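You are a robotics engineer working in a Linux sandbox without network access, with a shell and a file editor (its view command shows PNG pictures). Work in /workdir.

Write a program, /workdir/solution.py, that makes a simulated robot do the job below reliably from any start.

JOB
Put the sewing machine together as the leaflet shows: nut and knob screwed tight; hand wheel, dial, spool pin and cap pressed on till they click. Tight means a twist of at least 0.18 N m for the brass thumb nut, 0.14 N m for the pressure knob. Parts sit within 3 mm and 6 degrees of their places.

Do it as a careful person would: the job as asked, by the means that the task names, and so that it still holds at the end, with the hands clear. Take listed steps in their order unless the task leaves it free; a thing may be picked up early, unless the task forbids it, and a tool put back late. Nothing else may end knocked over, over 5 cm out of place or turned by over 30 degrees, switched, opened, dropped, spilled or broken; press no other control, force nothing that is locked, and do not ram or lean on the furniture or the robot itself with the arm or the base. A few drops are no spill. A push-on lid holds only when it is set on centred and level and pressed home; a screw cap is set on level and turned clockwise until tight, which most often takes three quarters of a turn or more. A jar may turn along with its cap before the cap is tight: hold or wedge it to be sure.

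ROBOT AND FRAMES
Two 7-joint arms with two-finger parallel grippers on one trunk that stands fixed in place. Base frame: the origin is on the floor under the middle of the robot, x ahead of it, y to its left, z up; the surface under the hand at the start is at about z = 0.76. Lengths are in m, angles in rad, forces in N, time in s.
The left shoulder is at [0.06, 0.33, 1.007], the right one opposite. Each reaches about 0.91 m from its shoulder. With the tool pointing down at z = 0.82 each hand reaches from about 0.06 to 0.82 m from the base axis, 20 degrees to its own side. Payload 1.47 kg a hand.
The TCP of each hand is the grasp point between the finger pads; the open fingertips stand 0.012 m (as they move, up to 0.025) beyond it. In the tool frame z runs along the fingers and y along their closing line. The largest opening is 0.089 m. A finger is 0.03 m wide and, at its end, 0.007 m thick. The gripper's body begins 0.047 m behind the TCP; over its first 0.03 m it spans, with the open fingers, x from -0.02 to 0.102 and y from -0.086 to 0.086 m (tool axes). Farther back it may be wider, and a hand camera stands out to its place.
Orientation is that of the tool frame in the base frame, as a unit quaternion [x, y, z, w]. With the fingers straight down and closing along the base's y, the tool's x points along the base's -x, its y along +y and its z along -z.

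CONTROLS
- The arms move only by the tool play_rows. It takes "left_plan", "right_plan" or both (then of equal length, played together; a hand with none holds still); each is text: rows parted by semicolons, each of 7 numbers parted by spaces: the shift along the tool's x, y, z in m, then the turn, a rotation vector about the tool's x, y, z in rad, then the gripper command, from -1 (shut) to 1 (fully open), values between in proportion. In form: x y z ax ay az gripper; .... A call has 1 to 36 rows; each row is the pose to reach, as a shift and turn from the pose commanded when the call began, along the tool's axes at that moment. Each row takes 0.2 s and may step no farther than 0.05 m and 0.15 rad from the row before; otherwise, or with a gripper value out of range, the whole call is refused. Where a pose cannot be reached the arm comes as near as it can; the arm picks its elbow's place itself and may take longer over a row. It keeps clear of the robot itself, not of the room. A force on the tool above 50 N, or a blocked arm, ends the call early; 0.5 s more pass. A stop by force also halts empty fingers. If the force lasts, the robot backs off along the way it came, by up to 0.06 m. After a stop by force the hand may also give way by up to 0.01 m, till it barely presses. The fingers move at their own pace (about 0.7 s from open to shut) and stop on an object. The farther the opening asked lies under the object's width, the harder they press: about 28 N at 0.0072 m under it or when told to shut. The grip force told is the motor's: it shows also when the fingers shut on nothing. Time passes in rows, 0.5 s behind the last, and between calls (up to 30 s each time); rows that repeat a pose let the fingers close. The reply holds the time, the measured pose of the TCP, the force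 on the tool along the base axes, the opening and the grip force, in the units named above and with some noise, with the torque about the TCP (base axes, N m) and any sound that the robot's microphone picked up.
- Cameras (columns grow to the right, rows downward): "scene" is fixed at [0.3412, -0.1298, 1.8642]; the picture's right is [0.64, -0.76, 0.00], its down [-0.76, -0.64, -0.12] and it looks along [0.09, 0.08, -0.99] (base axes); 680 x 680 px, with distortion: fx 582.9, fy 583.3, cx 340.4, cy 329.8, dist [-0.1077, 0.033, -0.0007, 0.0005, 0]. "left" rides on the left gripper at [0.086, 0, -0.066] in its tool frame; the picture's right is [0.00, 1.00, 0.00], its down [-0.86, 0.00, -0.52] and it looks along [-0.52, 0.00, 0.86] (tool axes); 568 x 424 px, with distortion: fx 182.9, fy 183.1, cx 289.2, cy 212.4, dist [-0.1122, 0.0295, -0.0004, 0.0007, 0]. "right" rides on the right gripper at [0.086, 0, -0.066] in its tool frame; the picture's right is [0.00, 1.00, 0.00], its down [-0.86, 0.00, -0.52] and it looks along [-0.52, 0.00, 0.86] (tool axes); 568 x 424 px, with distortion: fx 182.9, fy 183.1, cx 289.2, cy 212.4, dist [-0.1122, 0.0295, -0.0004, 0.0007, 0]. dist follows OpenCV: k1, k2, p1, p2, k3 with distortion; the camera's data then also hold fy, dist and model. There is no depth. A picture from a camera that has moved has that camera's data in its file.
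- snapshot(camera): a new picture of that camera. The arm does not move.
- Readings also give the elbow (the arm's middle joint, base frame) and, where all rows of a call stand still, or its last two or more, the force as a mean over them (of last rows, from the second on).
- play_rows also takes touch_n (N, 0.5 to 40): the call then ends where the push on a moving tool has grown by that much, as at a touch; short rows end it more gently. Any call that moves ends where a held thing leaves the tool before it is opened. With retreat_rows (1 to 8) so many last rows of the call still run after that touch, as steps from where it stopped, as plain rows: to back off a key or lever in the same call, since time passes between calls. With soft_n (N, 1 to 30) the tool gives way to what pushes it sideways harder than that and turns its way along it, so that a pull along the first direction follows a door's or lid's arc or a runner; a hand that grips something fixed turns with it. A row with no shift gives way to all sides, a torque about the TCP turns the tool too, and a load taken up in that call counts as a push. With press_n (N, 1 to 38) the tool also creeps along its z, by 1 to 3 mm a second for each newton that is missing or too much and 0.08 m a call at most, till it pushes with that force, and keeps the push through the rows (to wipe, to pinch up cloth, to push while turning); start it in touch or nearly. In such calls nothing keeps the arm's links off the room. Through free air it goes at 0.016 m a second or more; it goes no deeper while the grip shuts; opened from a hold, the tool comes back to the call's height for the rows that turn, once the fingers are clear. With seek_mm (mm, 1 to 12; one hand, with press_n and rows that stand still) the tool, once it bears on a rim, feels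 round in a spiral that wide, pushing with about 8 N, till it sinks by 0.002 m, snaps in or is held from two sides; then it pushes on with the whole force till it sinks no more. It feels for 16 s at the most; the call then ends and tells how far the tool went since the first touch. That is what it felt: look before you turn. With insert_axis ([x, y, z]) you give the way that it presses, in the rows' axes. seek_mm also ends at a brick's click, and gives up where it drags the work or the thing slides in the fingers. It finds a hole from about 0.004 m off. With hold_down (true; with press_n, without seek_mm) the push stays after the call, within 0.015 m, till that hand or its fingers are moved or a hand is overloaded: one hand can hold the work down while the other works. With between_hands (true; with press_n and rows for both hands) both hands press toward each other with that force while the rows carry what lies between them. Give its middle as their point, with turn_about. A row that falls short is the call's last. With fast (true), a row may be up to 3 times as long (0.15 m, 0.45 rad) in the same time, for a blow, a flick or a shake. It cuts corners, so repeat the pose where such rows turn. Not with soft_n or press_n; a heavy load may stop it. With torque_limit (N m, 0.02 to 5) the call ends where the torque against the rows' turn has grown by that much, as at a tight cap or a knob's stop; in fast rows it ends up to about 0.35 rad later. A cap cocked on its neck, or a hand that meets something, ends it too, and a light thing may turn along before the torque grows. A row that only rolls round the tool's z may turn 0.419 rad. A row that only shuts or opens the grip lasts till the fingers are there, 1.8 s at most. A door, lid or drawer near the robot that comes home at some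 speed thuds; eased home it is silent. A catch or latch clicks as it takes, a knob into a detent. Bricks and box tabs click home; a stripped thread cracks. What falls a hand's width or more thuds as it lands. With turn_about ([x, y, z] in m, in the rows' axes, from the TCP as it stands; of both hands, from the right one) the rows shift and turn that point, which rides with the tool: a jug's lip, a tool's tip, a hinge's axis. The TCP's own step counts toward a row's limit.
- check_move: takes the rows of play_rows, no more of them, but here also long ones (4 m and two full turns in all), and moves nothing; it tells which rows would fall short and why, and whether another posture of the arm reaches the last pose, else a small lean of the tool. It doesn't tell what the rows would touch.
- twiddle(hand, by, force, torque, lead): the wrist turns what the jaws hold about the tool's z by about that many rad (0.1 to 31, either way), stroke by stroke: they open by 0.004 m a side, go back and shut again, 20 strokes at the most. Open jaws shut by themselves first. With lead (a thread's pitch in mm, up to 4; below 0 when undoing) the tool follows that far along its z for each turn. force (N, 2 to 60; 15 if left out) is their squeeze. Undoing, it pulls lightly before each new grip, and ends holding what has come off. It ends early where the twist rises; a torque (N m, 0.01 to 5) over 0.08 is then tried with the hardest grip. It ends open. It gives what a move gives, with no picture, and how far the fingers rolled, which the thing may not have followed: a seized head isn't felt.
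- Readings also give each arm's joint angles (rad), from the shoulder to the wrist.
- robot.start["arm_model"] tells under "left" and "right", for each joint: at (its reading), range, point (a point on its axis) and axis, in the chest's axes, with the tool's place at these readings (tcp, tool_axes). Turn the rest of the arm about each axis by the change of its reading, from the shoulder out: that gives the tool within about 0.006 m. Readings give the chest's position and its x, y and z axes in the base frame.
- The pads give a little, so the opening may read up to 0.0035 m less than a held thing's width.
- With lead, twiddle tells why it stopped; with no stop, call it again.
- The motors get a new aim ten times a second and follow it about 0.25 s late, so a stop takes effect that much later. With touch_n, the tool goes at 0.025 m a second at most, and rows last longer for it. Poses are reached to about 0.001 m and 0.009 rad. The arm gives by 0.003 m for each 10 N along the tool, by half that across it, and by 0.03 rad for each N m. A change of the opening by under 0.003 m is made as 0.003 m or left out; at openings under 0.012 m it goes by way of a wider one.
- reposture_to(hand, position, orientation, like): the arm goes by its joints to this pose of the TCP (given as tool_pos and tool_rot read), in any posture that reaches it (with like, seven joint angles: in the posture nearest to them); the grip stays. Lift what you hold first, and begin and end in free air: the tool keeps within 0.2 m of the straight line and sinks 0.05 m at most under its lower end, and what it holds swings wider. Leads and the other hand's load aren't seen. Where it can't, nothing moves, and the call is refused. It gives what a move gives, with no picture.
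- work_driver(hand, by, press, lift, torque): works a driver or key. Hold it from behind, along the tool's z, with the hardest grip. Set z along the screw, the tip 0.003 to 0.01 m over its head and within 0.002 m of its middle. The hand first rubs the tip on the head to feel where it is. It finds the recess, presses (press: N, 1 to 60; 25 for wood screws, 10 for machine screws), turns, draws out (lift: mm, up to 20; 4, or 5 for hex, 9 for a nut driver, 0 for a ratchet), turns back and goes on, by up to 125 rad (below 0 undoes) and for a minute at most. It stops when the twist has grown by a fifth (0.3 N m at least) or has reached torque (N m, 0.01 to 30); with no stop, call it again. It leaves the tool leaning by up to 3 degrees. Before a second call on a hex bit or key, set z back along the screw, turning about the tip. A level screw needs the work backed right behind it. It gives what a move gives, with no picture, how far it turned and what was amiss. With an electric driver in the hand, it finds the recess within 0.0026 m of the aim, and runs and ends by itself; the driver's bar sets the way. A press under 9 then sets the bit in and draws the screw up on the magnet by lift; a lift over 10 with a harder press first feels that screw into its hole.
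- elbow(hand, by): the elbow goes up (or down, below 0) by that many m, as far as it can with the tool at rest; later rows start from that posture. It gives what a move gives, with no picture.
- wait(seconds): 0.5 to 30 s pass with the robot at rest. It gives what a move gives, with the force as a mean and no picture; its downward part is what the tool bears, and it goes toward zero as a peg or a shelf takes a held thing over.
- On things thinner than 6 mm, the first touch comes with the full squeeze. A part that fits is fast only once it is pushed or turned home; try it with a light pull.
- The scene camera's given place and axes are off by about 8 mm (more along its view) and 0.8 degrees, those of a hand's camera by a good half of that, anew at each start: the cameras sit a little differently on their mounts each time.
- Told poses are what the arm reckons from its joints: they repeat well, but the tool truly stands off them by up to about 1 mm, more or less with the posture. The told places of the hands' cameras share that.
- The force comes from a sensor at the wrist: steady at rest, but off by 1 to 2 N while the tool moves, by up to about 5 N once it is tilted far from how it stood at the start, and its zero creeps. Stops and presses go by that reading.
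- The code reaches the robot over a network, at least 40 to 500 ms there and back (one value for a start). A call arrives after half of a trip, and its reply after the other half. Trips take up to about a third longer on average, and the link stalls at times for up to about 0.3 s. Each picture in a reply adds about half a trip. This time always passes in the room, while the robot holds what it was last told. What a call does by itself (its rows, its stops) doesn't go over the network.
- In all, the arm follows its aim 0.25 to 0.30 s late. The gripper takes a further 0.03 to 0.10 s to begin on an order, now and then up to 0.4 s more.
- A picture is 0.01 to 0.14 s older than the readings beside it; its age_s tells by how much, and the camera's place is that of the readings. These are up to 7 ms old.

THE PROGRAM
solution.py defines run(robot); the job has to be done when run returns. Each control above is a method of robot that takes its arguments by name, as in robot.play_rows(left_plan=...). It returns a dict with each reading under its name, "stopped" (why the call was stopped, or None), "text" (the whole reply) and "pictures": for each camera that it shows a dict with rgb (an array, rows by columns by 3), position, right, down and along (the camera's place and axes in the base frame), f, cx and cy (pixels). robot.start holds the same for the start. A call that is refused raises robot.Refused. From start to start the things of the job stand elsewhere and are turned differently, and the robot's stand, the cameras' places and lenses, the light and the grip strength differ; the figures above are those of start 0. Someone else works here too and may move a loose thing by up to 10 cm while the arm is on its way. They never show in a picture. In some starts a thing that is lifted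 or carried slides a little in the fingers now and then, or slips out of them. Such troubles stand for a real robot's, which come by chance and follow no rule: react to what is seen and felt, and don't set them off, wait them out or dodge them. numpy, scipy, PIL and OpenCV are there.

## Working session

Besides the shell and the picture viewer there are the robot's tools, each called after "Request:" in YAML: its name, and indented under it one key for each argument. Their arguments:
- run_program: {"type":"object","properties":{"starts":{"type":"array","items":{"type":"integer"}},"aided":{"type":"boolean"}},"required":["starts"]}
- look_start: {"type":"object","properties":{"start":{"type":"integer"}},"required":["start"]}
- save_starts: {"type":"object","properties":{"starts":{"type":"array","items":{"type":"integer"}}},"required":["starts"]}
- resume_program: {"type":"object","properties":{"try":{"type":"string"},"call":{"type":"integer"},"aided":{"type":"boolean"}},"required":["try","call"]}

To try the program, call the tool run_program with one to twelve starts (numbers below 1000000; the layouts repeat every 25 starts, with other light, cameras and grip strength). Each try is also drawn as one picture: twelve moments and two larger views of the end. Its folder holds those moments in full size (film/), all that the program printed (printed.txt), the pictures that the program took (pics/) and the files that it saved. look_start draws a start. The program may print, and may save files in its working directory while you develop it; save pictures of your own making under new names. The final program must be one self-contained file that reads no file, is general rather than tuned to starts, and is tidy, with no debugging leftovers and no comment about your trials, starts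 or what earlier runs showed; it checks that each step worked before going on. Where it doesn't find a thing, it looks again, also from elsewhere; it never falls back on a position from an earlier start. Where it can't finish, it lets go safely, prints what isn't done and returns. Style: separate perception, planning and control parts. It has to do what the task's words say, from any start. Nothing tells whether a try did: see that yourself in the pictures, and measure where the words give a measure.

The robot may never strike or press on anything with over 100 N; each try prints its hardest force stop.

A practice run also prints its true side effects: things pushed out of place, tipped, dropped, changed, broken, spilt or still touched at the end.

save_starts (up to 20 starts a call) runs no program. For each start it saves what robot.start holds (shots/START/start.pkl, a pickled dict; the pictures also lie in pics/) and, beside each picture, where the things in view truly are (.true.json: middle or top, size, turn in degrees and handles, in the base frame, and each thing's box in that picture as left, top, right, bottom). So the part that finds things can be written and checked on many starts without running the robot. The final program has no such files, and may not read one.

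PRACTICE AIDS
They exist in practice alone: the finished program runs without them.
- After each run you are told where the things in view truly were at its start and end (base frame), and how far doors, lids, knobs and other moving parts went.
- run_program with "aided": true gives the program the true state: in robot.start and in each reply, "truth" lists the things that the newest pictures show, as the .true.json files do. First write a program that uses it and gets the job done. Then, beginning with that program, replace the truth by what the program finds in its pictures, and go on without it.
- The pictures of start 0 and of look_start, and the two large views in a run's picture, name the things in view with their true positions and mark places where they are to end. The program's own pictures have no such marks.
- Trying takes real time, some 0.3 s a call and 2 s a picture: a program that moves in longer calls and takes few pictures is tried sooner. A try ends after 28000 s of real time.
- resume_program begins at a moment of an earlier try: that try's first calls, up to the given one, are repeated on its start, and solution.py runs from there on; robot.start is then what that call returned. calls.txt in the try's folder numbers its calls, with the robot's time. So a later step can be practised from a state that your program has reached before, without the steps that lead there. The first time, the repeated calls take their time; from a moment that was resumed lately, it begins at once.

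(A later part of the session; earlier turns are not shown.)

```bash
cd /workdir; sed -n 335,357p dev/p0_head.py; sed -n 1,22p dev/p1_kit.py; cat dev/p2_fit.py
```

```text
    def outline(self, eye):
        """Edge points as seen from the eye, and their weights (zero where they face away)."""
        point, tangent, n1, n2 = (self.edges[:, i:i + 3] for i in (0, 3, 6, 9))
        bevel, side, _, weight = self.edges[:, 12:].T
        mitre = (n1 + n2) / (1 + dot(n1, n2))[:, None]
        core = point - (bevel * (side == 0))[:, None] * mitre
        sight = eye - core
        sight -= dot(sight, tangent)[:, None] * tangent
        lean = np.minimum(bevel / (np.linalg.norm(sight, axis=1) + 1e-9), 1)
        sight = unit(sight)
        facing = (dot(n1, sight) > lean + 0.03) * 1 + (dot(n2, sight) > lean + 0.03)
        across = np.cross(tangent, sight)
        across *= np.where(side == 0, np.sign(dot(across, mitre)), side)[:, None]
        grazing = across * np.sqrt(1 - lean ** 2)[:, None] + sight * lean[:, None]
        rim = (side != 0) | (facing == 1)
        normal = np.where(rim[:, None], grazing, unit(mitre))
        shown = rim | ((facing == 2) & (bevel < 1.1 * MM))
        return core + bevel[:, None] * normal, weight * shown


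def dot(a, b):
    return np.einsum("...i,...i->...", a, b)



# The kit's frame lies on the board under the middle of the bed.  A part's frame lies in the face
# on which it is seated, and the part goes home along its own -z.

TABLE_HEIGHT = 0.76
BOARD_THICKNESS = 9 * MM
BED_HEIGHT = 40 * MM


def board_shape():
    """The table, and the board with its rim and the racks that the parts come on."""
    s = Shape(8.0).box((-215, 700), (-900, 900), (-60, -9)).box((-170, 170), (-340, 340), (-30, 0))
    s.patch((-160, 160), (-330, 330), 0, "wood", 40).patch((-80, 170), (-150, 150), 0, None)
    for side in (-1, 1):
        s.box(sorted((165 * side, 170 * side)), (-340, 340), (-9, 3))
        s.box((-170, 170), sorted((335 * side, 340 * side)), (-9, 3))
        s.box((-142, -108), (45 * side - 3, 45 * side + 7), (0, 8))
        s.box((96 + 30 * side, 104 + 30 * side), (174, 216), (0, 8))
    s.box((-144, -126), (186, 214), (0, 4)).box((80, 142), (-236, -213), (0, 10))
    s.box((98, 122), (268, 292), (0, 112)).box((98, 122), (-297, -273), (0, 12.6))
    return s.box((103, 163), (29, 49), (0, 76)).cylinder((-125, -200, 0), 8, (0, 8))

# =============================================================================
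# 2. Perception
# =============================================================================

# Each paint: its hue as log(red/green) and log(blue/green), the spread of both, and the least
# and greatest brightness that it shows, all relative to the bed's cream top.
PAINTS = {
    "cream": (0.02, -0.02, 0.07, 0.09, 0.35, 1.8),
    "white": (-0.01, 0.07, 0.07, 0.08, 0.45, 2.2),
    "steel": (-0.02, 0.08, 0.11, 0.13, 0.28, 2.4),
    "black": (-0.03, 0.09, 0.12, 0.13, 0.0, 0.38),
    "hole": (0.05, 0.0, 0.3, 0.4, 0.0, 0.3),
    "wood": (0.27, -0.3, 0.1, 0.15, 0.25, 0.75),
    "brass": (0.22, -0.85, 0.12, 0.22, 0.25, 1.5),
    "teal": (-0.75, 0.08, 0.3, 0.1, 0.2, 1.0),
    "green": (-0.8, -0.57, 0.25, 0.15, 0.2, 0.8),
    "pink": (0.72, 0.38, 0.25, 0.15, 0.18, 1.2),
    "red": (1.15, -0.07, 0.35, 0.18, 0.2, 1.0),
}
DIRECTIONS = 8


class Camera:
    """What is learnt about a camera: how it truly sits on its mount, how the frame in which its
    poses are told lies in the common one, and the colour that it gives the bed."""

    def __init__(self):
        self.mount = np.eye(4)
        self.base = np.eye(4)
        self.white = None


class View:
    """One picture with its camera, and the solids that stood in its way."""

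    def __init__(self, picture, camera, blockers=Solids()):
        axes = nearest_rotation(np.c_[picture["right"], picture["down"], picture["along"]])
        self.told = frame(picture["position"], axes)
        self.camera = camera
        self.blockers = blockers.at(camera.base @ self.told @ inverse(LENS))
        self.focal = np.array([picture["f"], picture.get("fy", picture["f"])])
        self.centre = np.array([picture["cx"], picture["cy"]])
        self.lens = np.array(picture.get("dist", np.zeros(5)), float)
        self.rgb = np.asarray(picture["rgb"])

    @property
    def pose(self):
        return self.camera.base @ self.told @ self.camera.mount

    @property
    def eye(self):
        return self.pose[:3, 3]

    def maps(self):
        """The smoothed picture and its slopes along columns and rows."""
        smooth = cv2.GaussianBlur(self.rgb.astype(np.float32), (0, 0), 0.6)
        return smooth, cv2.Scharr(smooth, -1, 1, 0) / 32, cv2.Scharr(smooth, -1, 0, 1) / 32

    @functools.lru_cache(maxsize=8)
    def layers(self):
        """How well each pixel suits an edge of each direction, then each paint (0 to 1)."""
        smooth, slope_x, slope_y = self.maps()
        xx, xy, yy = (dot(a, b) for a, b in ((slope_x, slope_x), (slope_x, slope_y), (slope_y, slope_y)))
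        brightness, layers = smooth.mean(-1), []
        for c, s, _ in (heading(math.pi * i / DIRECTIONS).tolist() for i in range(DIRECTIONS)):
            across = np.maximum(c * c * xx + 2 * c * s * xy + s * s * yy, 0)
            layers.append(edge_strength(np.sqrt(across), np.sqrt(np.abs(xx + yy - across)), brightness))
        white = self.camera.white
        if white is None:
            white = np.percentile(smooth[::4, ::4], 97, axis=(0, 1))
        tone = tones(smooth, white)
        return np.array(layers + [paint_match(tone, paint) for paint in PAINTS], np.float32)

    def window(self, spot, radius, grain):
        """The piece of the picture round a spot, with pixels no finer than the grain there."""
        scale = min(1.0, np.linalg.norm(spot - self.eye) / self.focal[0] / grain)
        box, size = self.project(spot + radius * grid(*[[-1, 1]] * 3)), np.array(self.rgb.shape[1::-1])
        low = np.clip(box.min(0) - 4 / scale, 0, size - 40).astype(int)
        high = np.clip(box.max(0) + 4 / scale, low + 40, size).astype(int)
        piece = copy.copy(self)
        piece.rgb = cv2.resize(self.rgb[low[1]:high[1], low[0]:high[0]], None, fx=scale, fy=scale,
                               interpolation=cv2.INTER_AREA)
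        piece.focal, piece.centre = self.focal * scale, (self.centre - low + 0.5) * scale - 0.5
        return piece

    def project(self, points):
        p = carry(inverse(self.pose), points)
        depth = np.maximum(p[..., 2], 0.2 * np.linalg.norm(p, axis=-1))
        x, y = p[..., 0] / depth, p[..., 1] / depth
        k1, k2, p1, p2, k3 = self.lens
        r = x * x + y * y
        radial = 1 + r * (k1 + r * (k2 + r * k3))
        return self.centre + self.focal * np.stack([x * radial + 2 * p1 * x * y + p2 * (r + 2 * x * x),
                                                    y * radial + 2 * p2 * x * y + p1 * (r + 2 * y * y)], -1)

    def inside(self, pixels, border=4):
        height, width = self.rgb.shape[:2]
        return ((pixels[..., 0] > border) & (pixels[..., 0] < width - 1 - border)
                & (pixels[..., 1] > border) & (pixels[..., 1] < height - 1 - border))

    def sees(self, points, solids):
        return self.inside(self.project(points)) & ~(solids + self.blockers).hide(points, self.eye)


def tones(rgb, white):
    """Hue (two numbers) and brightness of colours, on a log scale relative to the white."""
    red, green, blue = np.moveaxis(np.log(rgb / np.float32(white) + np.float32(0.04)), -1, 0)
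    return red - green, blue - green, np.maximum(np.maximum(red, green), blue)


def paint_match(tone, paint):
    red, blue, red_spread, blue_spread, darkest, brightest = PAINTS[paint]
    light = tone[2] - np.clip(tone[2], math.log(darkest + 0.04), math.log(brightest + 0.04))
    miss = ((tone[0] - red) / red_spread) ** 2 + ((tone[1] - blue) / blue_spread) ** 2 + (light / 0.15) ** 2
    return 1 / (1 + (miss / 4) ** 2)


def sample(image, pixels, method=cv2.INTER_LINEAR):
    grid = pixels.reshape(len(pixels), -1, 2).astype(np.float32)
    values = cv2.remap(image, grid, None, method, borderMode=cv2.BORDER_REPLICATE)
    return values.reshape(pixels.shape[:-1] + image.shape[2:])


def edge_strength(across, along, brightness):
    """How surely a slope across a line, against that along it, is an edge (0 to 1)."""
    power = np.maximum(across ** 2 - 1.5 * along ** 2, 0)
    return power / (power + (1.6 + 0.022 * brightness) ** 2)


class Trace:
    """The edges of a shape that one view shows, and the picture's edges next to each sample."""

    def __init__(self, shape, pose, view, others, reach=None):
        self.view = view
        points, weight = shape.outline(carry(inverse(pose), view.eye))
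        index = np.flatnonzero(weight > 0)
        self.index = index[view.sees(carry(pose, points[index]), shape.solids.at(pose) + others)]
        self.points = points[self.index]
        self.pixels = view.project(carry(pose, self.points))
        edges = shape.edges[self.index]
        run = view.project(carry(pose, self.points + edges[:, 3:6] * edges[:, 14:15])) - self.pixels
        self.weight = weight[self.index] * np.minimum(np.linalg.norm(run, axis=1), 3.0)
        self.tangent = unit(run)
        self.normal = self.tangent[:, ::-1] * [1, -1]
        if reach and len(self.index):
            self._probe(reach)

    def _probe(self, reach):
        offsets = np.arange(-reach - 0.5, reach + 0.6, 0.5)
        line = self.pixels[:, None] + offsets[:, None] * self.normal[:, None]
        spots = line[:, :, None] + np.array([-0.7, 0.7])[:, None] * self.tangent[:, None, None]
        smooth, slope_x, slope_y = self.view.maps()
        gx, gy = (sample(slope, spots, cv2.INTER_CUBIC).mean(2) for slope in (slope_x, slope_y))
        nx, ny = self.normal.T[:, :, None, None]
        across = np.linalg.norm(gx * nx + gy * ny, axis=-1)
        along = np.linalg.norm(gx * ny - gy * nx, axis=-1)
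        before, here, after = across[:, :-2], across[:, 1:-1], across[:, 2:]
        peak = (here >= before) & (here > after)
        self.offsets = offsets[1:-1] + peak * 0.25 * (before - after) / (before - 2 * here + after - 1e-6)
        dominance = here / (ndimage.maximum_filter1d(across, 11, axis=1)[:, 1:-1] + 1e-6)
        self.strength = (peak * np.minimum(1, 2.5 * dominance) ** 2
                         * edge_strength(across, along, sample(smooth, line).mean(-1))[:, 1:-1])

    def misses(self, pixels, spread):
        """For samples now at these pixels: the way to the likeliest edge, and its support."""
        gap = self.offsets - dot(pixels - self.pixels, self.normal)[:, None]
        support = self.strength * np.exp(-0.5 * (gap / spread) ** 2)
        best = support.argmax(1)[:, None]
        return np.take_along_axis(gap, best, 1)[:, 0], np.take_along_axis(support, best, 1)[:, 0]

    def slopes(self, pose, with_mount=False):
        """Where the samples are, and how far each moves along its normal as the pose (and the
        camera's mount) is nudged."""
        points = carry(pose, self.points)
        moved = self.view.project(points[:, None] + np.r_[np.eye(3), [np.zeros(3)]] * 1e-5)
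        push = dot(moved[:, :3] - moved[:, 3:], self.normal[:, None]) / 1e-5
        slopes = np.c_[push, np.cross(points - pose[:3, 3], push)]
        if with_mount:
            axes = self.view.pose[:3, :3]
            slopes = np.c_[slopes, -push @ axes, -np.cross(points - self.view.eye, push) @ axes]
        return moved[:, 3], slopes


def traces_of(shape, pose, views, others, reach):
    traces = (Trace(shape, pose, view, others, reach) for view in views)
    return [trace for trace in traces if len(trace.index) > 3]


EDGE_NOISE = 0.9


def slack(shift, turn_, axes=np.eye(3)):
    """The stiffness of a pose that may stray by so many millimetres along the axes, and so many
    degrees about them."""
    scaled = np.kron(np.eye(2), axes) / np.r_[np.broadcast_to(shift, 3) * MM, np.broadcast_to(turn_, 3) * DEG]
    return scaled @ scaled.T


MOUNT_SLACK = slack((5, 5, 9), 0.6)


def fit_pose(shape, pose, views, stray, others=Solids(), spreads=(2.5, 1.2, 0.7), prior=None,
             camera=None):
    """The pose near the given one that lays the shape's edges on those of the pictures, straying
    little from the prior.  Where the views' camera is given, its mount is fitted as well."""
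    prior = pose if prior is None else prior
    stiffness = linalg.block_diag(stray, MOUNT_SLACK) if camera else stray
    for spread in spreads:
        traces = traces_of(shape, pose, views, others, math.ceil(2.2 * spread + 0.5))
        for narrowing in (1.0, 0.85, 0.7):
            back = difference(prior, pose)
            if camera:
                back = np.r_[back, difference(np.eye(4), camera.mount)]
            matrix, pull = stiffness.copy(), stiffness @ back
            for trace in traces:
                pixels, slopes = trace.slopes(pose, bool(camera))
                gap, support = trace.misses(pixels, spread * narrowing)
                weight = trace.weight * support / EDGE_NOISE ** 2
                matrix += slopes.T @ (slopes * weight[:, None])
                pull += slopes.T @ (weight * gap)
            step = np.linalg.solve(matrix, pull)
            pose = nudged(pose, step[:6])
            if camera:
                camera.mount = camera.mount @ nudged(np.eye(4), step[6:])
    return pose


def visible_skin(shape, pose, view, others, most=80):
    """Some of the skin samples that a view shows, their layers, and the pixels that each stands for."""
    eye = carry(inverse(pose), view.eye)
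    sight = eye - shape.skin[:, :3]
    facing = dot(unit(sight), shape.skin[:, 3:6])
    index = np.flatnonzero(facing > 0.2)
    share = min(1, most / max(len(index), 1))
    index = index[np.arange(len(index)) * 0.618 % 1 <= share]
    index = index[view.sees(carry(pose, shape.skin[index, :3]), shape.solids.at(pose) + others)]
    area = facing[index] * shape.skin[index, 6] * view.focal[0] ** 2 / dot(sight[index], sight[index])
    layers = [DIRECTIONS + list(PAINTS).index(paint) for paint in shape.paints[index]]
    return shape.skin[index, :3], np.array(layers, int), area / share


def look_up(view, points, layers):
    """The values of those layers of the view at the points; 0.4, for no news, outside of it."""
    pixels = view.project(points)
    inside = view.inside(pixels, 0)
    pixels = (pixels * inside[..., None] + 0.5).astype(int)
    return np.where(inside, view.layers()[layers, pixels[..., 1], pixels[..., 0]], 0.4)


SKIN_WEIGHT = 0.15


def sweep(shape, pose, shifts, views, others=Solids(), edges=True):
    """The evidence for the shape at the pose with each of the shifts."""
    evidence = np.zeros(len(shifts))
    for view in views:
        points, layers, weights = visible_skin(shape, pose, view, others, 60 if edges else 200)
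        weights = weights * SKIN_WEIGHT
        if edges:
            trace = Trace(shape, pose, view, others)
            keep = slice(None, None, 1 + len(trace.points) // 90)
            angles = np.arctan2(trace.normal[keep, 1], trace.normal[keep, 0])
            points = np.r_[points, trace.points[keep]]
            layers = np.r_[layers, np.round(angles / math.pi * DIRECTIONS).astype(int) % DIRECTIONS]
            weights = np.r_[weights, trace.weight[keep] * keep.step]
        evidence += (look_up(view, carry(pose, points) + shifts[:, None], layers) - 0.4) @ weights
    return evidence


class Match:
    """How well the pictures bear out a shape at a pose."""

    def __init__(self, shape, pose, views, others=Solids()):
        self.pose = pose
        found = length = painted = area = 1e-9
        for trace in traces_of(shape, pose, views, others, 2):
            found += trace.weight @ trace.misses(trace.pixels, 0.7)[1]
            length += trace.weight.sum()
            points, layers, areas = visible_skin(shape, pose, trace.view, others)
            painted += look_up(trace.view, carry(pose, points), layers) @ areas
            area += areas.sum()
        self.length = length
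        self.edges, self.paint = found / (length + 1), painted / (area + 1)
        self.evidence = found - 0.4 * length + SKIN_WEIGHT * (painted - 0.4 * area)
        self.grade = 0.65 * (found + 10) / (length + 40) + 0.35 * self.paint


def find_kit(world, views):
    """Where the kit roughly lies, by the colours of the board, the bed and the racked arm."""
    arm = world.parts["machine arm"]
    shape = Shape(10).joined(world.board, np.eye(4)).joined(world.bed, np.eye(4)).joined(arm.shape, arm.rack)
    up = np.flatnonzero(shape.skin[:, 5] > 0.9)
    chosen = np.concatenate([np.random.default_rng(0).choice(up[shape.paints[up] == paint], count)
                             for paint, count in (("cream", 50), ("hole", 15), ("teal", 35), ("wood", 40))])
    points = shape.skin[chosen, :3]
    layers = np.array([DIRECTIONS + list(PAINTS).index(paint) for paint in shape.paints[chosen]])
    centre, yaw = np.array([0.52, 0, TABLE_HEIGHT + BOARD_THICKNESS]), 0.0
    for reach, step, swing, pace in ((0.3, 0.02, 180, 10), (0.03, 0.005, 8, 2)):
        places = centre + grid(np.arange(-reach, reach + MM, step), np.arange(-reach, reach + MM, step), [0])
        yaws = yaw + np.arange(-swing, swing + 1, pace) * DEG
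        scores = np.array([sum(look_up(view, places[:, None] + points @ turn(Z * angle).T, layers).mean(1)
                               for view in views) / len(views) for angle in yaws])
        best = np.unravel_index(scores.argmax(), scores.shape)
        yaw, centre = yaws[best[0]], places[best[1]]
    return frame(centre, turn(Z * yaw)), scores.max()


def measure_white(world, views):
    """The colour that a camera gives the bed's top."""
    top = world.bed.skin[(world.bed.paints == "cream") & (world.bed.skin[:, 5] > 0.9), :3]
    points = carry(world.kit, top)
    colours = [sample(view.maps()[0], view.project(points))[view.sees(points, world.solids())] for view in views]
    return np.percentile(np.concatenate(colours), 70, axis=0)


def fit_mount(shape, pose, views, spot, others):
    """Finds a shape in each of a hand's pictures by itself, then the camera's mount and the
    shape's pose on which they all agree at the spot."""
    camera = views[0].camera
    shifts = grid(*[np.arange(-26, 27, 2) * MM] * 2, np.arange(-20, 21, 4) * MM)
    effects, misses = [], []
    for view in views:
        best = shifts[sweep(shape, pose, shifts, [view], others).argmax()]
        seen = carry(fit_pose(shape, shifted(pose, best), [view], slack(3, 1), others), spot)
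        axes = view.pose[:3, :3]
        effects.append(np.c_[np.eye(3), -axes, -np.cross(axes.T, seen - view.eye).T])
        misses.append(seen - carry(pose, spot))
    effects, misses, trust = np.array(effects), np.array(misses), np.full(len(views), MM ** -2)
    for _ in range(8):
        matrix = linalg.block_diag(np.eye(3) / 0.01 ** 2, MOUNT_SLACK) + np.einsum("n,nki,nkj->ij", trust, effects, effects)
        step = np.linalg.solve(matrix, np.einsum("n,nki,nk->i", trust, effects, misses))
        trust = 1 / (MM ** 2 + np.sum(np.square(effects @ step - misses), 1) / 2)
    camera.mount = camera.mount @ nudged(np.eye(4), step[3:])
    return fit_pose(shape, shifted(pose, step[:3]), views, slack(5, (0.1, 0.1, 2)), others,
                    (3, 2, 1.2, 0.8), camera=camera)


def attitudes(part, upright):
    """The ways in which a part may lie: on its seat, or else leaning or fallen over."""
    pace = np.clip(2.5 * MM / part.radius, 5 * DEG, 15 * DEG)
    sweep_ = 2 * math.pi / len(part.spins)
    yaws = [0.0] if part.round else np.arange(0, sweep_ - 0.01, pace if upright else 1.5 * pace)
    if upright:
        return [turn(Z * yaw) for yaw in yaws]
    if part.radius > 0.04:
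        leans = [(12, 4), (180, 1)] if not part.round else [(90, 36), (180, 1)]
    elif part.round:
        leans = [(16, 6), (32, 10), (50, 14), (70, 16), (90, 20)] + [(125, 12), (155, 6), (180, 1)] * (not part.flips)
    else:
        leans = [(22, 6), (45, 8), (180, 1)]
    turns = [turn(heading(2 * math.pi * i / count) * lean * DEG) @ turn(Z * yaw)
             for lean, count in leans for i in range(count) for yaw in yaws]
    if not part.round and part.radius < 0.04:
        turns += [turn(Z * yaw) @ turn(side * math.pi / 2) for yaw in np.arange(0, 2 * math.pi, pace) for side in (X, Y)]
    return turns


def best_views(views, spot, solids, count):
    """The views that show a spot best: near ones, from different sides."""
    around = spot + 0.012 * np.array([X, Y, Z, -X, -Y])
    costs = np.array([math.log(np.linalg.norm(view.eye - spot)) + 3 * (1 - view.sees(around, solids).mean())
                      for view in views])
    sides, chosen = unit([view.eye - spot for view in views]), []
    while len(chosen) < count and costs.min() < 0.6:
        chosen.append(views[costs.argmin()])
        costs += 0.6 * np.exp(-np.sum(np.square(sides - sides[costs.argmin()]), 1) / 0.15)
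        costs[views.index(chosen[-1])] = np.inf
    return chosen


def settle(part, pose, views, others, stray=None, spreads=(2.0, 1.2, 0.7)):
    """Fits the part near a pose and tells how well it matches."""
    stray = slack(4, 8) if stray is None else stray
    return Match(part.shape, fit_pose(part.shape, pose, views, stray, others, spreads), views, others)


def levelled(part, match, views, others):
    """A part that seems to stand nearly level is taken as level, if that fits about as well."""
    pose = match.pose @ part.flip if part.flips and match.pose[2, 2] < 0 else match.pose
    if angle_between(pose[:3, 2], Z) > 9 * DEG:
        return match
    axes = turn_between(pose[:3, 2], Z) @ pose[:3, :3]
    level = settle(part, frame(carry(pose, part.middle) - axes @ part.middle, axes), views, others,
                   slack(3, (0.02, 0.02, 5)), (1.2, 0.7))
    return level if level.evidence > match.evidence - 0.05 * match.length else match


def recognise(part, spot, floors, views, others, upright):
    """The best match of the part with its middle near the spot and its underside between the floors."""
    step = np.clip(part.radius / 11, 1.5 * MM, 5 * MM)
    pieces = [view.window(spot, part.radius + 8 * step, 0.7 * step) for view in views]
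    shifts = grid(*[np.arange(-6, 7) * step] * 2, np.arange(0, np.ptp(floors) + 2 * MM, max(step, 3 * MM)))
    options = []
    for axes in attitudes(part, upright):
        pose = frame(np.r_[(spot - axes @ part.middle)[:2], min(floors) - (part.hull @ axes[2]).min()], axes)
        evidence = sweep(part.shape, pose, shifts, pieces, others)
        options.append((evidence.max(), shifted(pose, shifts[evidence.argmax()])))
    options.sort(key=lambda option: -option[0])
    rough = [fit_pose(part.shape, pose, pieces, slack(4, 8), others, (1.5, 1.0)) for _, pose in options[:4]]
    best = max((settle(part, pose, views, others) for pose in rough), key=lambda match: match.evidence)
    return levelled(part, best, views, others)


def follow_part(part, pose, views, others, reach=4.5 * MM):
    """The best match of a part that lies about as it did, up to the reach away."""
    pieces = [view.window(carry(pose, part.middle), part.radius + 2 * reach, reach / 4) for view in views]
    shifts = grid(*[np.linspace(-reach, reach, 7)] * 3)
    start = shifted(pose, shifts[sweep(part.shape, pose, shifts, pieces, others).argmax()])
    return max((settle(part, guess, views, others) for guess in (pose, start)), key=lambda match: match.evidence)


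SURE, PLAUSIBLE = 0.68, 0.56


def identify(world, part, spot, views, thorough=True):
    """The best match of a part that lies loose near the spot, in any attitude if thorough."""
    others = world.solids(part.name).near(spot, 0.3)
    views = best_views(views, spot, others, 4)
    floors = world.floor(spot + grid(*[np.linspace(-1, 1, 7) * 0.8 * part.radius] * 2, [0]))
    floors = floors[np.abs(floors - np.median(floors)) < 0.02] if part.radius < 0.04 else floors[floors < spot[2]]
    matches = [Match(part.shape, frame(spot), [])]
    for upright in (True, False)[:1 + thorough] if views and len(floors) else ():
        matches.append(recognise(part, spot, floors, views, others, upright))
        if matches[-1].grade > SURE:
            break
    return max(matches, key=lambda match: match.grade)


class Chart:
    """Pictures merged into one flat map of the table, to tell where a part is worth looking for."""

    CELL = 3 * MM

    def __init__(self, world, views, solids):
        xs, ys = np.arange(-0.24, 0.35, self.CELL), np.arange(-0.54, 0.54, self.CELL)
        places = carry(world.kit, grid(xs, ys, [0]))
        places[:, 2] = world.floor(places) + 10 * MM
        self.places = places.reshape(len(xs), len(ys), 3)
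        coarse, colours, weights = self.places[1::3, 1::3], 0.0, 1e-3
        for view in views:
            seen = view.sees(coarse.reshape(-1, 3), solids).reshape(coarse.shape[:2])
            seen = cv2.resize(np.float32(seen), self.places.shape[1::-1]) > 0.9
            sight = self.places - view.eye
            weight = (seen * sight[..., 2] ** 4 / dot(sight, sight) ** 5)[..., None]
            colours += weight * sample(view.maps()[0], view.project(self.places)) / view.camera.white
            weights += weight
        self.seen = weights[..., 0] > 20
        tone = np.array(tones(colours / weights, 1.0), np.float32)
        self.paints = {paint: paint_match(tone, paint) for paint in PAINTS}
        self.tone = tone / np.float32([0.2, 0.2, 0.45])[:, None, None]
        outside = np.maximum(np.abs(grid(xs, ys)) - [0.17, 0.34], 0).max(1)
        on_bed = places[:, 2] > world.kit[2, 3] + 0.025
        self.likely = (1 / (1 + (outside / 0.15) ** 2) - 0.3 * on_bed).reshape(self.seen.shape) * (xs > -0.21)[:, None]

    def _at(self, layers, offset):
        return np.roll(layers, tuple(-np.round(offset[:2] / self.CELL).astype(int)), (-2, -1))

    def _contrast(self, inside, outside, inner, outer):
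        """For each pair of offsets and each place, how unlike the two are there (0 to 1)."""
        power = np.array([np.where(self._at(self.seen, b), np.square(self._at(inside, a) - self._at(outside, b)).sum(0), 0.7)
                          for a, b in zip(inner, outer)])
        return power / (1 + power)

    def _small(self, part, match, rays):
        def blurred(layers):
            return ndimage.gaussian_filter(layers, 4 * MM / self.CELL, axes=(-2, -1))
        tone = blurred(self.tone)
        mottle = np.sqrt(np.maximum(blurred(np.square(self.tone)) - np.square(tone), 0).sum(0, keepdims=True))
        features = np.r_[tone, 1.5 * mottle]
        contrast = self._contrast(features, features, 0 * rays, (part.radius + 8 * MM) * rays)
        across = np.maximum(*np.split(contrast, 2)).min(0)
        return blurred(np.sqrt(across * contrast.mean(0)) * np.sqrt(blurred(match)))

    def _large(self, part, match, rays):
        half = np.ptp(part.hull, axis=0) / 2 * [1, 1, 0]
        rim = rays / np.abs(rays).max(1, keepdims=True)
        scores = []
        for yaw in np.arange(0, 180, 7.5) * DEG:
            inner, outer = ((rim * half + np.trunc(rim * 1.01) * step) @ turn(Z * yaw) for step in (-6 * MM, 6 * MM))
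            contrast = np.exp(np.log(0.05 + self._contrast(self.tone, self.tone, inner, outer)).mean(0))
            scores.append(contrast * np.mean([self._at(match, offset) for offset in inner], 0))
        return np.max(scores, 0)

    def spots(self, part, known, count):
        """The likeliest places of the part's middle, away from the known solids."""
        areas, paints = part.shape.skin[:, 6], part.shape.paints
        match = self.seen * np.max([self.paints[paint] for paint in set(paints)
                                    if areas[paints == paint].sum() > 0.25 * areas.sum()], 0)
        rays = np.array([heading(angle) for angle in np.arange(16) * math.pi / 8])
        score = (self._small if part.round or part.radius < 0.04 else self._large)(part, match, rays) * self.likely
        peaks = (score == ndimage.maximum_filter(score, round(1.6 * part.radius / self.CELL))) & (score > 0.1)
        spots, scores = self.places[peaks], score[peaks]
        scores[known.clearance(spots) < 4 * MM] = 0
        order = np.argsort(-scores)[:min(count, (scores > 0).sum())]
        return spots[order], scores[order]


def candidates(world, part, chart, views, thorough, least=PLAUSIBLE):
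    """Matches of the part at its likeliest spots, best first.  Unless thorough, only a sure and
    upright one will do."""
    matches = []
    for spot in chart.spots(part, world.solids(part.name), 10 if thorough else 6)[0]:
        matches.append(identify(world, part, spot, views, thorough))
        if matches[-1].grade > SURE:
            break
    return sorted((match for match in matches if match.grade > (least if thorough else SURE)), key=lambda match: -match.grade)
```

```bash
cd /workdir; cat dev/p3_plan.py
```

```text
# =============================================================================
# 3. Planning
# =============================================================================

DOWN = np.diag([-1.0, 1.0, -1.0])


def pointing_down(yaw=0.0, pitch=0.0):
    return turn(Z * yaw) @ DOWN @ turn(Y * pitch)


def excess(value, limit, scale):
    return np.square(np.maximum(value - limit, 0) / scale)


class Kinematics:
    """One arm's joints.  All methods work on many postures at once."""

    FREE = [0, 1, 3, 4, 5, 6]
    FULL_STRETCH = 0.643

    def __init__(self, start, side):
        model = start["arm_model"][side]
        chest = frame(start["chest position"], nearest_rotation(np.transpose(start["chest axes"])))
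        self.zero, self.limits = np.array(model["at"]), np.array(model["range"])
        self.points = carry(chest, np.array(model["point"]))
        self.axes = unit(model["axis"]) @ chest[:3, :3].T
        self.tool = chest @ frame(model["tcp"], nearest_rotation(np.transpose(model["tool_axes"])))
        self.shoulder = self.points[1]

    def forward(self, joints):
        """Tool poses, and a point and the direction of each joint's axis."""
        poses = np.tile(np.eye(4), (len(joints), 1, 1))
        points, axes = np.zeros((2, len(joints), 7, 3))
        for i, (point, axis) in enumerate(zip(self.points, self.axes)):
            points[:, i] = poses[:, :3, :3] @ point + poses[:, :3, 3]
            axes[:, i] = poses[:, :3, :3] @ axis
            skew = np.zeros((4, 4))
            skew[:3, :3] = np.cross(np.eye(3), axis)
            skew[:3, 3] = -np.cross(axis, point)
            angle = (joints[:, i] - self.zero[i])[:, None, None]
            poses = poses @ (np.eye(4) + np.sin(angle) * skew + (1 - np.cos(angle)) * (skew @ skew))
        return poses @ self.tool, points, axes

    def solve(self, poses):
        """Elbow-up postures for the tool poses, and how awkward each is (inf: out of reach)."""
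        joints = np.tile([0, -0.2, 0, 1.8, 0, 1.2, 0], (len(poses), 1))
        away = poses[:, :3, 3] - 0.2 * poses[:, :3, 2] - self.shoulder
        joints[:, 0] = np.arctan2(away[:, 1], away[:, 0]) * np.sign(self.axes[0, 2])
        tools, _, axes = self.forward(joints)
        sense = dot(axes[:, 6], tools[:, :3, 2])
        twist = tools[:, :3, :3].transpose(0, 2, 1) @ poses[:, :3, :3]
        joints[:, 6] = sense * np.arctan2(twist[:, 1, 0] - twist[:, 0, 1], twist[:, 0, 0] + twist[:, 1, 1])
        for _ in range(24):
            tools, points, axes = self.forward(joints)
            swing = np.cross(tools[:, :3, :3], poses[:, :3, :3], axis=1).sum(-1) / 2
            miss = np.c_[poses[:, :3, 3] - tools[:, :3, 3], 0.3 * swing]
            effect = np.concatenate([np.cross(axes, tools[:, None, :3, 3] - points), 0.3 * axes], 2)[:, self.FREE]
            step = np.linalg.solve(effect @ effect.transpose(0, 2, 1) + 2e-4 * np.eye(6), effect @ miss[..., None])[..., 0]
            joints[:, self.FREE] += step / np.maximum(1, np.abs(step).max(1, keepdims=True) / 0.4)
            joints[:, 6] = (joints[:, 6] + math.pi) % (2 * math.pi) - math.pi
        stretch = np.linalg.norm(points[:, 5] - self.shoulder, axis=1)
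        spare = np.minimum(joints - self.limits[:, 0], self.limits[:, 1] - joints)
        strain = (excess(stretch, 0.58, 0.035) + excess(-spare[:, 6], -0.7, 0.3) + excess(-spare[:, 3], -0.3, 0.2)
                  + np.square(joints[:, 4] / 1.2) + excess(-np.abs(joints[:, 5]), -0.4, 0.3))
        reached = (np.linalg.norm(miss, axis=1) < MM) & (spare.min(1) > 0.04) & (stretch < self.FULL_STRETCH)
        return joints, np.where(reached, strain, np.inf)

    def forearm_room(self, joints, solids):
        """The least gap between the solids and the wrist or forearm in these postures."""
        _, points, _ = self.forward(joints)
        elbow, wrist = points[:, 3], points[:, 5]
        line = wrist + np.linspace(0, 1, 7)[:, None, None] * (elbow - wrist)
        return solids.clearance(np.concatenate([*line, points[:, 6]])).min() - 0.075


def room(solids, tool, width, load=None):
    """The least gap between the solids and the hand at this opening, or the points that it carries."""
    points, margins = gripper_points(round(width / MM))
    solids = solids.near(carry(tool, np.array([0.02, 0, -0.08])), 0.19) if load is None else solids
    gap = (solids.clearance(carry(tool, points)) - margins).min()
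    return gap if load is None else min(gap, solids.clearance(carry(tool, load)).min())


def raised(pose, height):
    return shifted(pose, Z * max(height - pose[2, 3], 0))


def line_between(a, b, step=0.012):
    gap = difference(b, a)
    count = math.ceil(max(np.linalg.norm(gap[:3]), 0.2 * np.linalg.norm(gap[3:])) / step + 1e-6)
    return [between(a, b, (i + 1) / count) for i in range(count)]


def swing_between(kinematics, a, joints_a, b, joints_b):
    """The tool's poses and the postures as the joints run evenly from one posture to another."""
    count = max(2, math.ceil(np.abs(joints_b - joints_a).max() / 0.025))
    shares = np.linspace(0, 1, count + 1)
    joints = joints_a + shares[:, None] * (joints_b - joints_a)
    tools = kinematics.forward(joints)[0]
    first, last = difference(a, tools[0]), difference(b, tools[-1])
    return [nudged(tool, first + share * (last - first)) for tool, share in zip(tools, shares)][1:], joints


def plan_route(hand, goal, solids):
    """Legs of a clear way from where the hand is to the goal: up, across and down.  None if
    there is no such way."""
    start, kinematics, width = hand.aim, hand.kinematics, hand.width
    load = None if hand.load is None else carry(hand.grip, hand.load.hull[::1 + len(hand.load.hull) // 500])
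    wanted = min(0.015, 0.75 * min(room(solids, end, width, load) for end in (start, goal)))
    lowest = min(start[2, 3], goal[2, 3])
    heights = np.unique(np.r_[lowest + np.arange(0, 0.42, 0.03), start[2, 3], goal[2, 3]])
    ends = [np.array([raised(end, height) for height in heights[heights >= end[2, 3]]]) for end in (start, goal)]
    (joints_a, strain_a), (joints_b, strain_b) = (kinematics.solve(poses) for poses in ends)
    joints_a[0], strain_a[0] = hand.joints, 0.0
    joints_a[:, 6] += 2 * math.pi * np.round((hand.joints[6] - joints_a[:, 6]) / (2 * math.pi))
    for poses, strain in zip(ends, (strain_a, strain_b)):
        strain[np.cumsum(np.isinf(strain)) > 0] = np.inf
    pairs = [(i, j) for i in np.flatnonzero(np.isfinite(strain_a)) for j in np.flatnonzero(np.isfinite(strain_b))]

    def detour(pair):
        a, b = ends[0][pair[0]][2, 3], ends[1][pair[1]][2, 3]
        return a + b + 0.9 * abs(a - b)

    def clear(poses, gap):
        order = np.argsort(np.arange(len(poses)) * 0.618 % 1)
        return all(room(solids, poses[i], width, load) > gap for i in order)

    for i, j in sorted(pairs, key=detour):
        a, b = ends[0][i], ends[1][j]
        across, joints = swing_between(kinematics, a, joints_a[i], b, joints_b[j])
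        near = np.linalg.norm(a[:3, 3] - b[:3, 3]) < 0.03
        if clear(across, wanted if near or i == 0 or j == 0 else max(wanted, 0.012)):
            up, down = line_between(start, a), line_between(b, goal)
            if clear(up + down, min(wanted, 0.002)) and kinematics.forearm_room(joints[::4], hand.reachable(solids)) > 0:
                return [leg for leg, used in ((up, i > 0), (across, True), (down, j > 0)) if used]
    return None


def viewpoints(hand, target, solids, distances, earlier=(), yaws=None, hiders=None):
    """Tool poses from which the hand's camera sees the target, best first: near, easy to get
    to, and from other sides than the earlier eyes."""
    sides = [Z] + [math.cos(lean) * Z + math.sin(lean) * heading(angle)
                   for lean in (20 * DEG, 38 * DEG, 55 * DEG) for angle in np.arange(12) * 30 * DEG]
    yaws = np.arange(16) * 22.5 * DEG if yaws is None else yaws
    turns = np.array([pointing_down(yaw, pitch * DEG) for yaw in yaws for pitch in (-18, 0, 18)])
    eyes = target + np.concatenate([distance * np.array(sides) for distance in distances])
    eyes = eyes[~(solids if hiders is None else hiders).hide(eyes, target)]
    eye, axes = (values[index] for values, index in zip((eyes, turns), grid(range(len(eyes)), range(len(turns))).T))
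    ray = np.einsum("nji,nj->ni", axes @ LENS[:3, :3], target - eye)
    across, down = ray[:, 0] / np.maximum(ray[:, 2], MM), ray[:, 1] / np.maximum(ray[:, 2], MM)
    cost = (2 * np.log(np.linalg.norm(ray, axis=1) / distances[0]) / math.log(1.5) + across ** 2
            + 2 * (down + 0.25) ** 2 + 0.3 * (axes[:, 2, 2] > -0.99))
    for other in earlier:
        cost += 4 * np.exp(-np.sum(np.square(unit(eye - target) - unit(other - target)), 1) / 0.3)
    tools = np.tile(np.eye(4), (len(eye), 1, 1))
    tools[:, :3, :3], tools[:, :3, 3] = axes, eye - axes @ LENS[:3, 3]
    cost += np.where((np.abs(across) < 0.8) & (down > -0.75) & (down < 0.1), 0, np.inf)
    order = np.argsort(cost)[:np.isfinite(cost).sum()]
    for batch in np.split(order, range(400, len(order), 400)):
        joints, strain = hand.kinematics.solve(tools[batch])
        total = cost[batch] + strain + 0.4 * np.abs(joints - hand.joints).max(1)
        for i in np.argsort(total)[:np.isfinite(total).sum()]:
            if room(solids, tools[batch[i]], hand.width) > 0.012:
                yield tools[batch[i]]


def way_out(tool):
    """The direction nearest to straight up in which open fingers slide off what is between them."""
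    return unit(Z - tool[2, 1] * tool[:3, 1])


@functools.lru_cache(maxsize=None)
def holds_of(part):
    """The ways to hold a part: the tool's poses in its frame, their widths, and their costs."""
    rows = []
    for grip in part.grips:
        balance = carry(inverse(grip.frame), part.balance)
        for yaw, pitch in grid([0] if part.round else [0, math.pi], np.arange(-180, 180, 7.5) * DEG):
            axes = pointing_down(yaw, pitch)
            x, _, z = (grip.patch @ axes).T
            middle = np.clip(balance @ axes[:, 0], x.min() - 4 * MM, x.max() + 4 * MM)
            for centre, tip in grid(middle + MM * np.array([0, 4, -4, 8, -8, 12, -12, 17, -17, 26, -26]),
                                    z.min() + MM * np.array([2, 2.6, 3.2, 4, 5, 6, 7.5, 9, 11, 14, 18, 24, 30, 38])):
                touch = (np.clip((14.5 * MM - np.abs(x - centre)) / (2 * MM), 0, 1)
                         * np.clip((tip - z) / (1.5 * MM), 0, 1) * (z > tip - 37 * MM))
                if touch.max() < 1:
                    continue
                mean = np.array([touch @ x, 0, touch @ z]) / touch.sum()
                span = math.sqrt(12 * (touch @ ((x - mean[0]) ** 2 + (z - mean[2]) ** 2)) / touch.sum())
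                lever = np.linalg.norm((axes @ mean - balance)[:2]) if part.radius > 0.05 else 0.0
                cost = ((5 * MM / (span + 0.5 * MM)) ** 2 + ((mean[0] - centre) / (12 * MM)) ** 2
                        + (lever / (18 * MM)) ** 2 + (2 * MM / (tip - mean[2])) ** 2
                        + 0.4 * (abs(math.sin(2 * pitch)) > 0.01))
                if cost < 5:
                    origin = axes @ [centre, 0, tip - finger_reach(grip.width)]
                    rows.append((grip.frame @ frame(origin, axes), grip.width, cost))
    return [np.array(column) for column in zip(*rows)]


def crowding(gap):
    return np.where(gap > 0.3 * MM, np.square(1.2 * MM / np.maximum(gap, 0.3 * MM)), np.inf)


class Station:
    """A place where a part is taken or let go, with all the poses in which it is the same there.

    spare: how far each finger stands off the part when open; stroke: the way that the part
    travels straight there, seen from the station.
    """

    STEEPEST = 68 * DEG

    def __init__(self, part, poses, solids, spare, stroke, penalties=0.0):
        self.part, self.poses, self.spare, self.stroke = part, poses, spare, stroke
        self.solids = solids.near(poses[0][:3, 3], 0.4)
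        holds, self.widths, _ = holds_of(part)
        self.tools = poses[None] @ holds[:, None]
        lean = np.arccos(np.clip(-self.tools[..., 2, 2], -1, 1))
        self.rough = np.where(lean < self.STEEPEST, np.square(lean / (32 * DEG)), np.inf) + penalties
        self.exact = {}

    def narrow(self, wanted):
        """Rules out the holds that aren't wanted, and those with a fingertip in something."""
        self.rough[~wanted] = np.inf
        hold, turn_ = np.nonzero(np.isfinite(self.rough))
        tools, gaps = self.tools[hold, turn_], np.ones(len(hold))
        tips = np.array([finger_reach(width) for width in self.widths])[hold]
        near = self.solids.near(carry(self.poses[0], self.part.middle), self.part.radius + 0.03)
        for x, side, out in grid([-15 * MM, 0, 15 * MM], [-1, 1], [0, self.spare + 7 * MM]):
            corner = np.c_[np.full(len(hold), x), side * (self.widths[hold] / 2 + out), tips, np.ones(len(hold))]
            gaps = np.minimum(gaps, near.clearance((tools @ corner[..., None])[:, :3, 0]))
        self.tip_cost = np.full(self.rough.shape, np.inf)
        self.tip_cost[hold, turn_] = crowding(gaps)
        return np.isfinite(self.tip_cost).any(1)

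    def strains(self, hand, wanted):
        """How awkward each pose is for a hand."""
        strains = np.full(self.rough.shape, np.inf)
        index = np.nonzero(np.isfinite(self.tip_cost) & wanted[:, None])
        tools = self.tools[index]
        if len(tools):
            keys = np.c_[np.round(tools[:, :3, 3] / 0.025), np.round(tools[:, :3, :2] * 5).reshape(-1, 6)]
            _, first, kind = np.unique(keys, axis=0, return_index=True, return_inverse=True)
            ends = np.r_[tools[first], frame(self.stroke) @ tools[first]]
            strains[index] = hand.kinematics.solve(ends)[1].reshape(2, -1).max(0)[kind.ravel()]
        return strains

    def gap(self, hold, turn_, spare=None):
        tool, width = self.tools[hold, turn_], self.widths[hold]
        opening = min(width + 2 * (spare or self.spare), FULL_OPENING)
        stands = [(tool, opening), (tool, width), (shifted(tool, self.stroke / 2), width),
                  (shifted(tool, way_out(tool) * 0.015), opening), (shifted(tool, self.stroke), width)]
        gap = 1.0
        for pose, opening in stands:
            gap = min(gap, room(self.solids, pose, opening)) if gap > 0 else gap
        return gap

    def best(self, hand, hold, strains, limit):
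        """The cost and the number of the best pose for this hold, if it costs under the limit."""
        base = self.rough[hold] + strains[hold]
        bounds, best = base + self.tip_cost[hold], (limit, None)
        for turn_ in np.argsort(bounds):
            if bounds[turn_] >= best[0]:
                break
            if (hold, turn_) not in self.exact:
                self.exact[hold, turn_] = max(crowding(self.gap(hold, turn_)), self.tip_cost[hold, turn_])
            cost, tool = base[turn_] + self.exact[hold, turn_], self.tools[hold, turn_]
            if cost < best[0] and hand.can_reach([tool, shifted(tool, self.stroke)], self.solids):
                best = (cost, turn_)
        return best

    def opening(self, hold, turn_, most):
        """The widest opening, up to that much on each side, that leaves room."""
        needed = min(self.gap(hold, turn_), 2.5 * MM) - 0.1 * MM
        spares = [spare for spare in np.arange(most, self.spare, -MM) if self.gap(hold, turn_, spare) > needed]
        return min(self.widths[hold] + 2 * max(spares, default=self.spare), FULL_OPENING)


class Transfer:
    """A planned move of a part: the hand, its hold, and the part's poses at both ends."""

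    def __init__(self, hand, hold, cost, source, source_turn, target, target_turn):
        self.hand, self.cost = hand, cost
        self.hold, self.width = holds_of(source.part)[0][hold], source.widths[hold]
        self.start, self.end = source.poses[source_turn], target.poses[target_turn]
        self.lift = source.stroke
        self.take_opening = source.opening(hold, source_turn, 7 * MM)
        self.leave_opening = target.opening(hold, target_turn, 5 * MM)


def plan_transfer(part, source, target, hands, coaxial=False, shunned=()):
    """The best way to take the part from one station to the other; None if there is none.
    coaxial: the tool has to stand on the part's axis.  shunned: tool poses that came to nothing."""
    holds, widths, costs = holds_of(part)
    wanted = np.isfinite(source.rough).any(1) & np.isfinite(target.rough).any(1)
    if coaxial:
        wanted &= (holds[:, 2, 2] < -0.9999) & (np.abs(holds[:, 0, 3]) < 0.3 * MM)
    for station in (source, target):
        for tool in shunned:
            station.rough += 6 * (np.abs(station.tools - tool).max((2, 3)) < 0.3)
        wanted &= station.narrow(wanted)
    if coaxial:
        wanted &= (target.tip_cost < 1).all(1)
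    options = []
    for hand, surcharge in hands:
        strains = [station.strains(hand, wanted) for station in (source, target)]
        bounds = [(station.rough + station.tip_cost + strain).min(1) for station, strain in zip((source, target), strains)]
        totals = costs + surcharge + bounds[0] + bounds[1]
        options += [(totals[hold], hand, hold, costs[hold] + surcharge, bounds[1][hold], strains)
                    for hold in np.flatnonzero(np.isfinite(totals))]
    least, choice = 45.0, None
    for bound, hand, hold, cost, target_bound, strains in sorted(options, key=lambda option: option[0]):
        if bound > least - 0.15:
            break
        own_gap = room(part.shape.solids, holds[hold], widths[hold] + 4 * MM)
        if own_gap < 0.9 * MM:
            continue
        taking, source_turn = source.best(hand, hold, strains[0], least - cost - target_bound)
        if source_turn is not None:
            leaving, target_turn = target.best(hand, hold, strains[1], least - cost - taking)
            if target_turn is not None:
                least = cost + taking + leaving
                choice = (hand, hold, least, source, source_turn, target, target_turn)
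    return choice and Transfer(*choice)


def same_poses(part, pose):
    """All poses in which the part would lie as it does in this one."""
    poses = pose @ part.spins
    return np.r_[poses, poses @ part.flip] if part.flips else poses


def tidy_pose(part, pose):
    """The same pose; for a round part, spun so that its y is level and its better end is up."""
    if part.flips and pose[2, 2] < -0.01:
        pose = pose @ part.flip
    if not part.round:
        return pose
    axis = pose[:3, 2]
    level = unit(np.cross(Z, axis)) if abs(axis[2]) < 0.998 else unit(Y - axis[1] * axis)
    return frame(pose[:3, 3], np.c_[np.cross(level, axis), level, axis])


def lift_of(world, part):
    """The straight stroke that frees a part: out of its rack or seat if it is in one, else up."""
    for home in (None if part.rack is None else world.kit @ part.rack, world.goal(part)):
        if home is not None and home[2, 2] > 0.9 and part.pose[2, 2] > 0.95:
            offset = carry(inverse(home), part.pose[:3, 3])
            if np.linalg.norm(offset[:2]) < 6 * MM and -0.01 < offset[2] < part.depth:
                sunk = part.depth if home[2, 3] > world.kit[2, 3] + 0.012 else 0.01
                return home[:3, 2] * (sunk - offset[2] + 0.02)
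    return Z * 0.035


def source_station(world, part):
    return Station(part, same_poses(part, tidy_pose(part, part.pose)), world.solids(part.name), 2.5 * MM,
                   lift_of(world, part))


def seat_station(world, part):
    seat = world.goal(part)
    return Station(part, same_poses(part, seat), world.solids(part.name), 5 * MM if part.twist else 1.5 * MM,
                   seat[:3, 2] * (part.depth + 0.012))


def free_spot(world, part, hands):
    """A clear place on the board that the hands reach easily."""
    spots = carry(world.kit, grid(np.arange(-0.13, 0.1, 0.01), np.arange(-0.3, 0.301, 0.01), [0]))
    solids = world.solids(part.name)
    solids = solids.subset(solids.poses[:, 2, 3] > world.kit[2, 3] - 0.01)
    gap = np.min([solids.clearance(spots + Z * height) - 0.5 * height for height in (0.004, 0.04, 0.1)], 0) - part.radius
    reach = np.max([np.linalg.norm((spots - hand.kinematics.shoulder)[:, :2], axis=1) for hand in hands], 0)
    return spots[np.argmin(excess(-gap, -0.04, 0.01) + excess(np.abs(reach - 0.42), 0.05, 0.08))]


def rest_station(world, part, spot, on_side=False):
    """The poses in which a part can be put down on the spot so that it comes to stand upright
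    (or to lie on its side); it may be let go leaning, if it then falls the right way."""
    size = np.ptp(part.hull, axis=0)
    tipping = math.atan2(size[:2].min(), size[2])
    leans = [lean * DEG for lean in (12, 24, 36) if lean * DEG < tipping - 18 * DEG]
    about = [Y, -Y] if part.round else [Y, -Y, X, -X]
    tilts = [axis * math.pi / 2 for axis in about] if on_side else [0 * Y] + [axis * lean for axis in about for lean in leans]
    poses, penalties = [], []
    for tilt in tilts:
        for yaw in np.arange(12) * 30 * DEG:
            axes = turn(Z * yaw) @ turn(tilt)
            poses.append(frame(np.r_[(spot - axes @ part.middle)[:2], spot[2] - (part.hull @ axes[2]).min()], axes))
            penalties.append(0.0 if on_side else np.square(np.linalg.norm(tilt) / (20 * DEG)))
    poses, penalties = np.array(poses), np.array(penalties)
    if part.flips:
        poses, penalties = np.r_[poses, poses @ part.flip], np.r_[penalties, penalties]
    return Station(part, poses, world.solids(part.name), 2.5 * MM, Z * 0.03, penalties)
```

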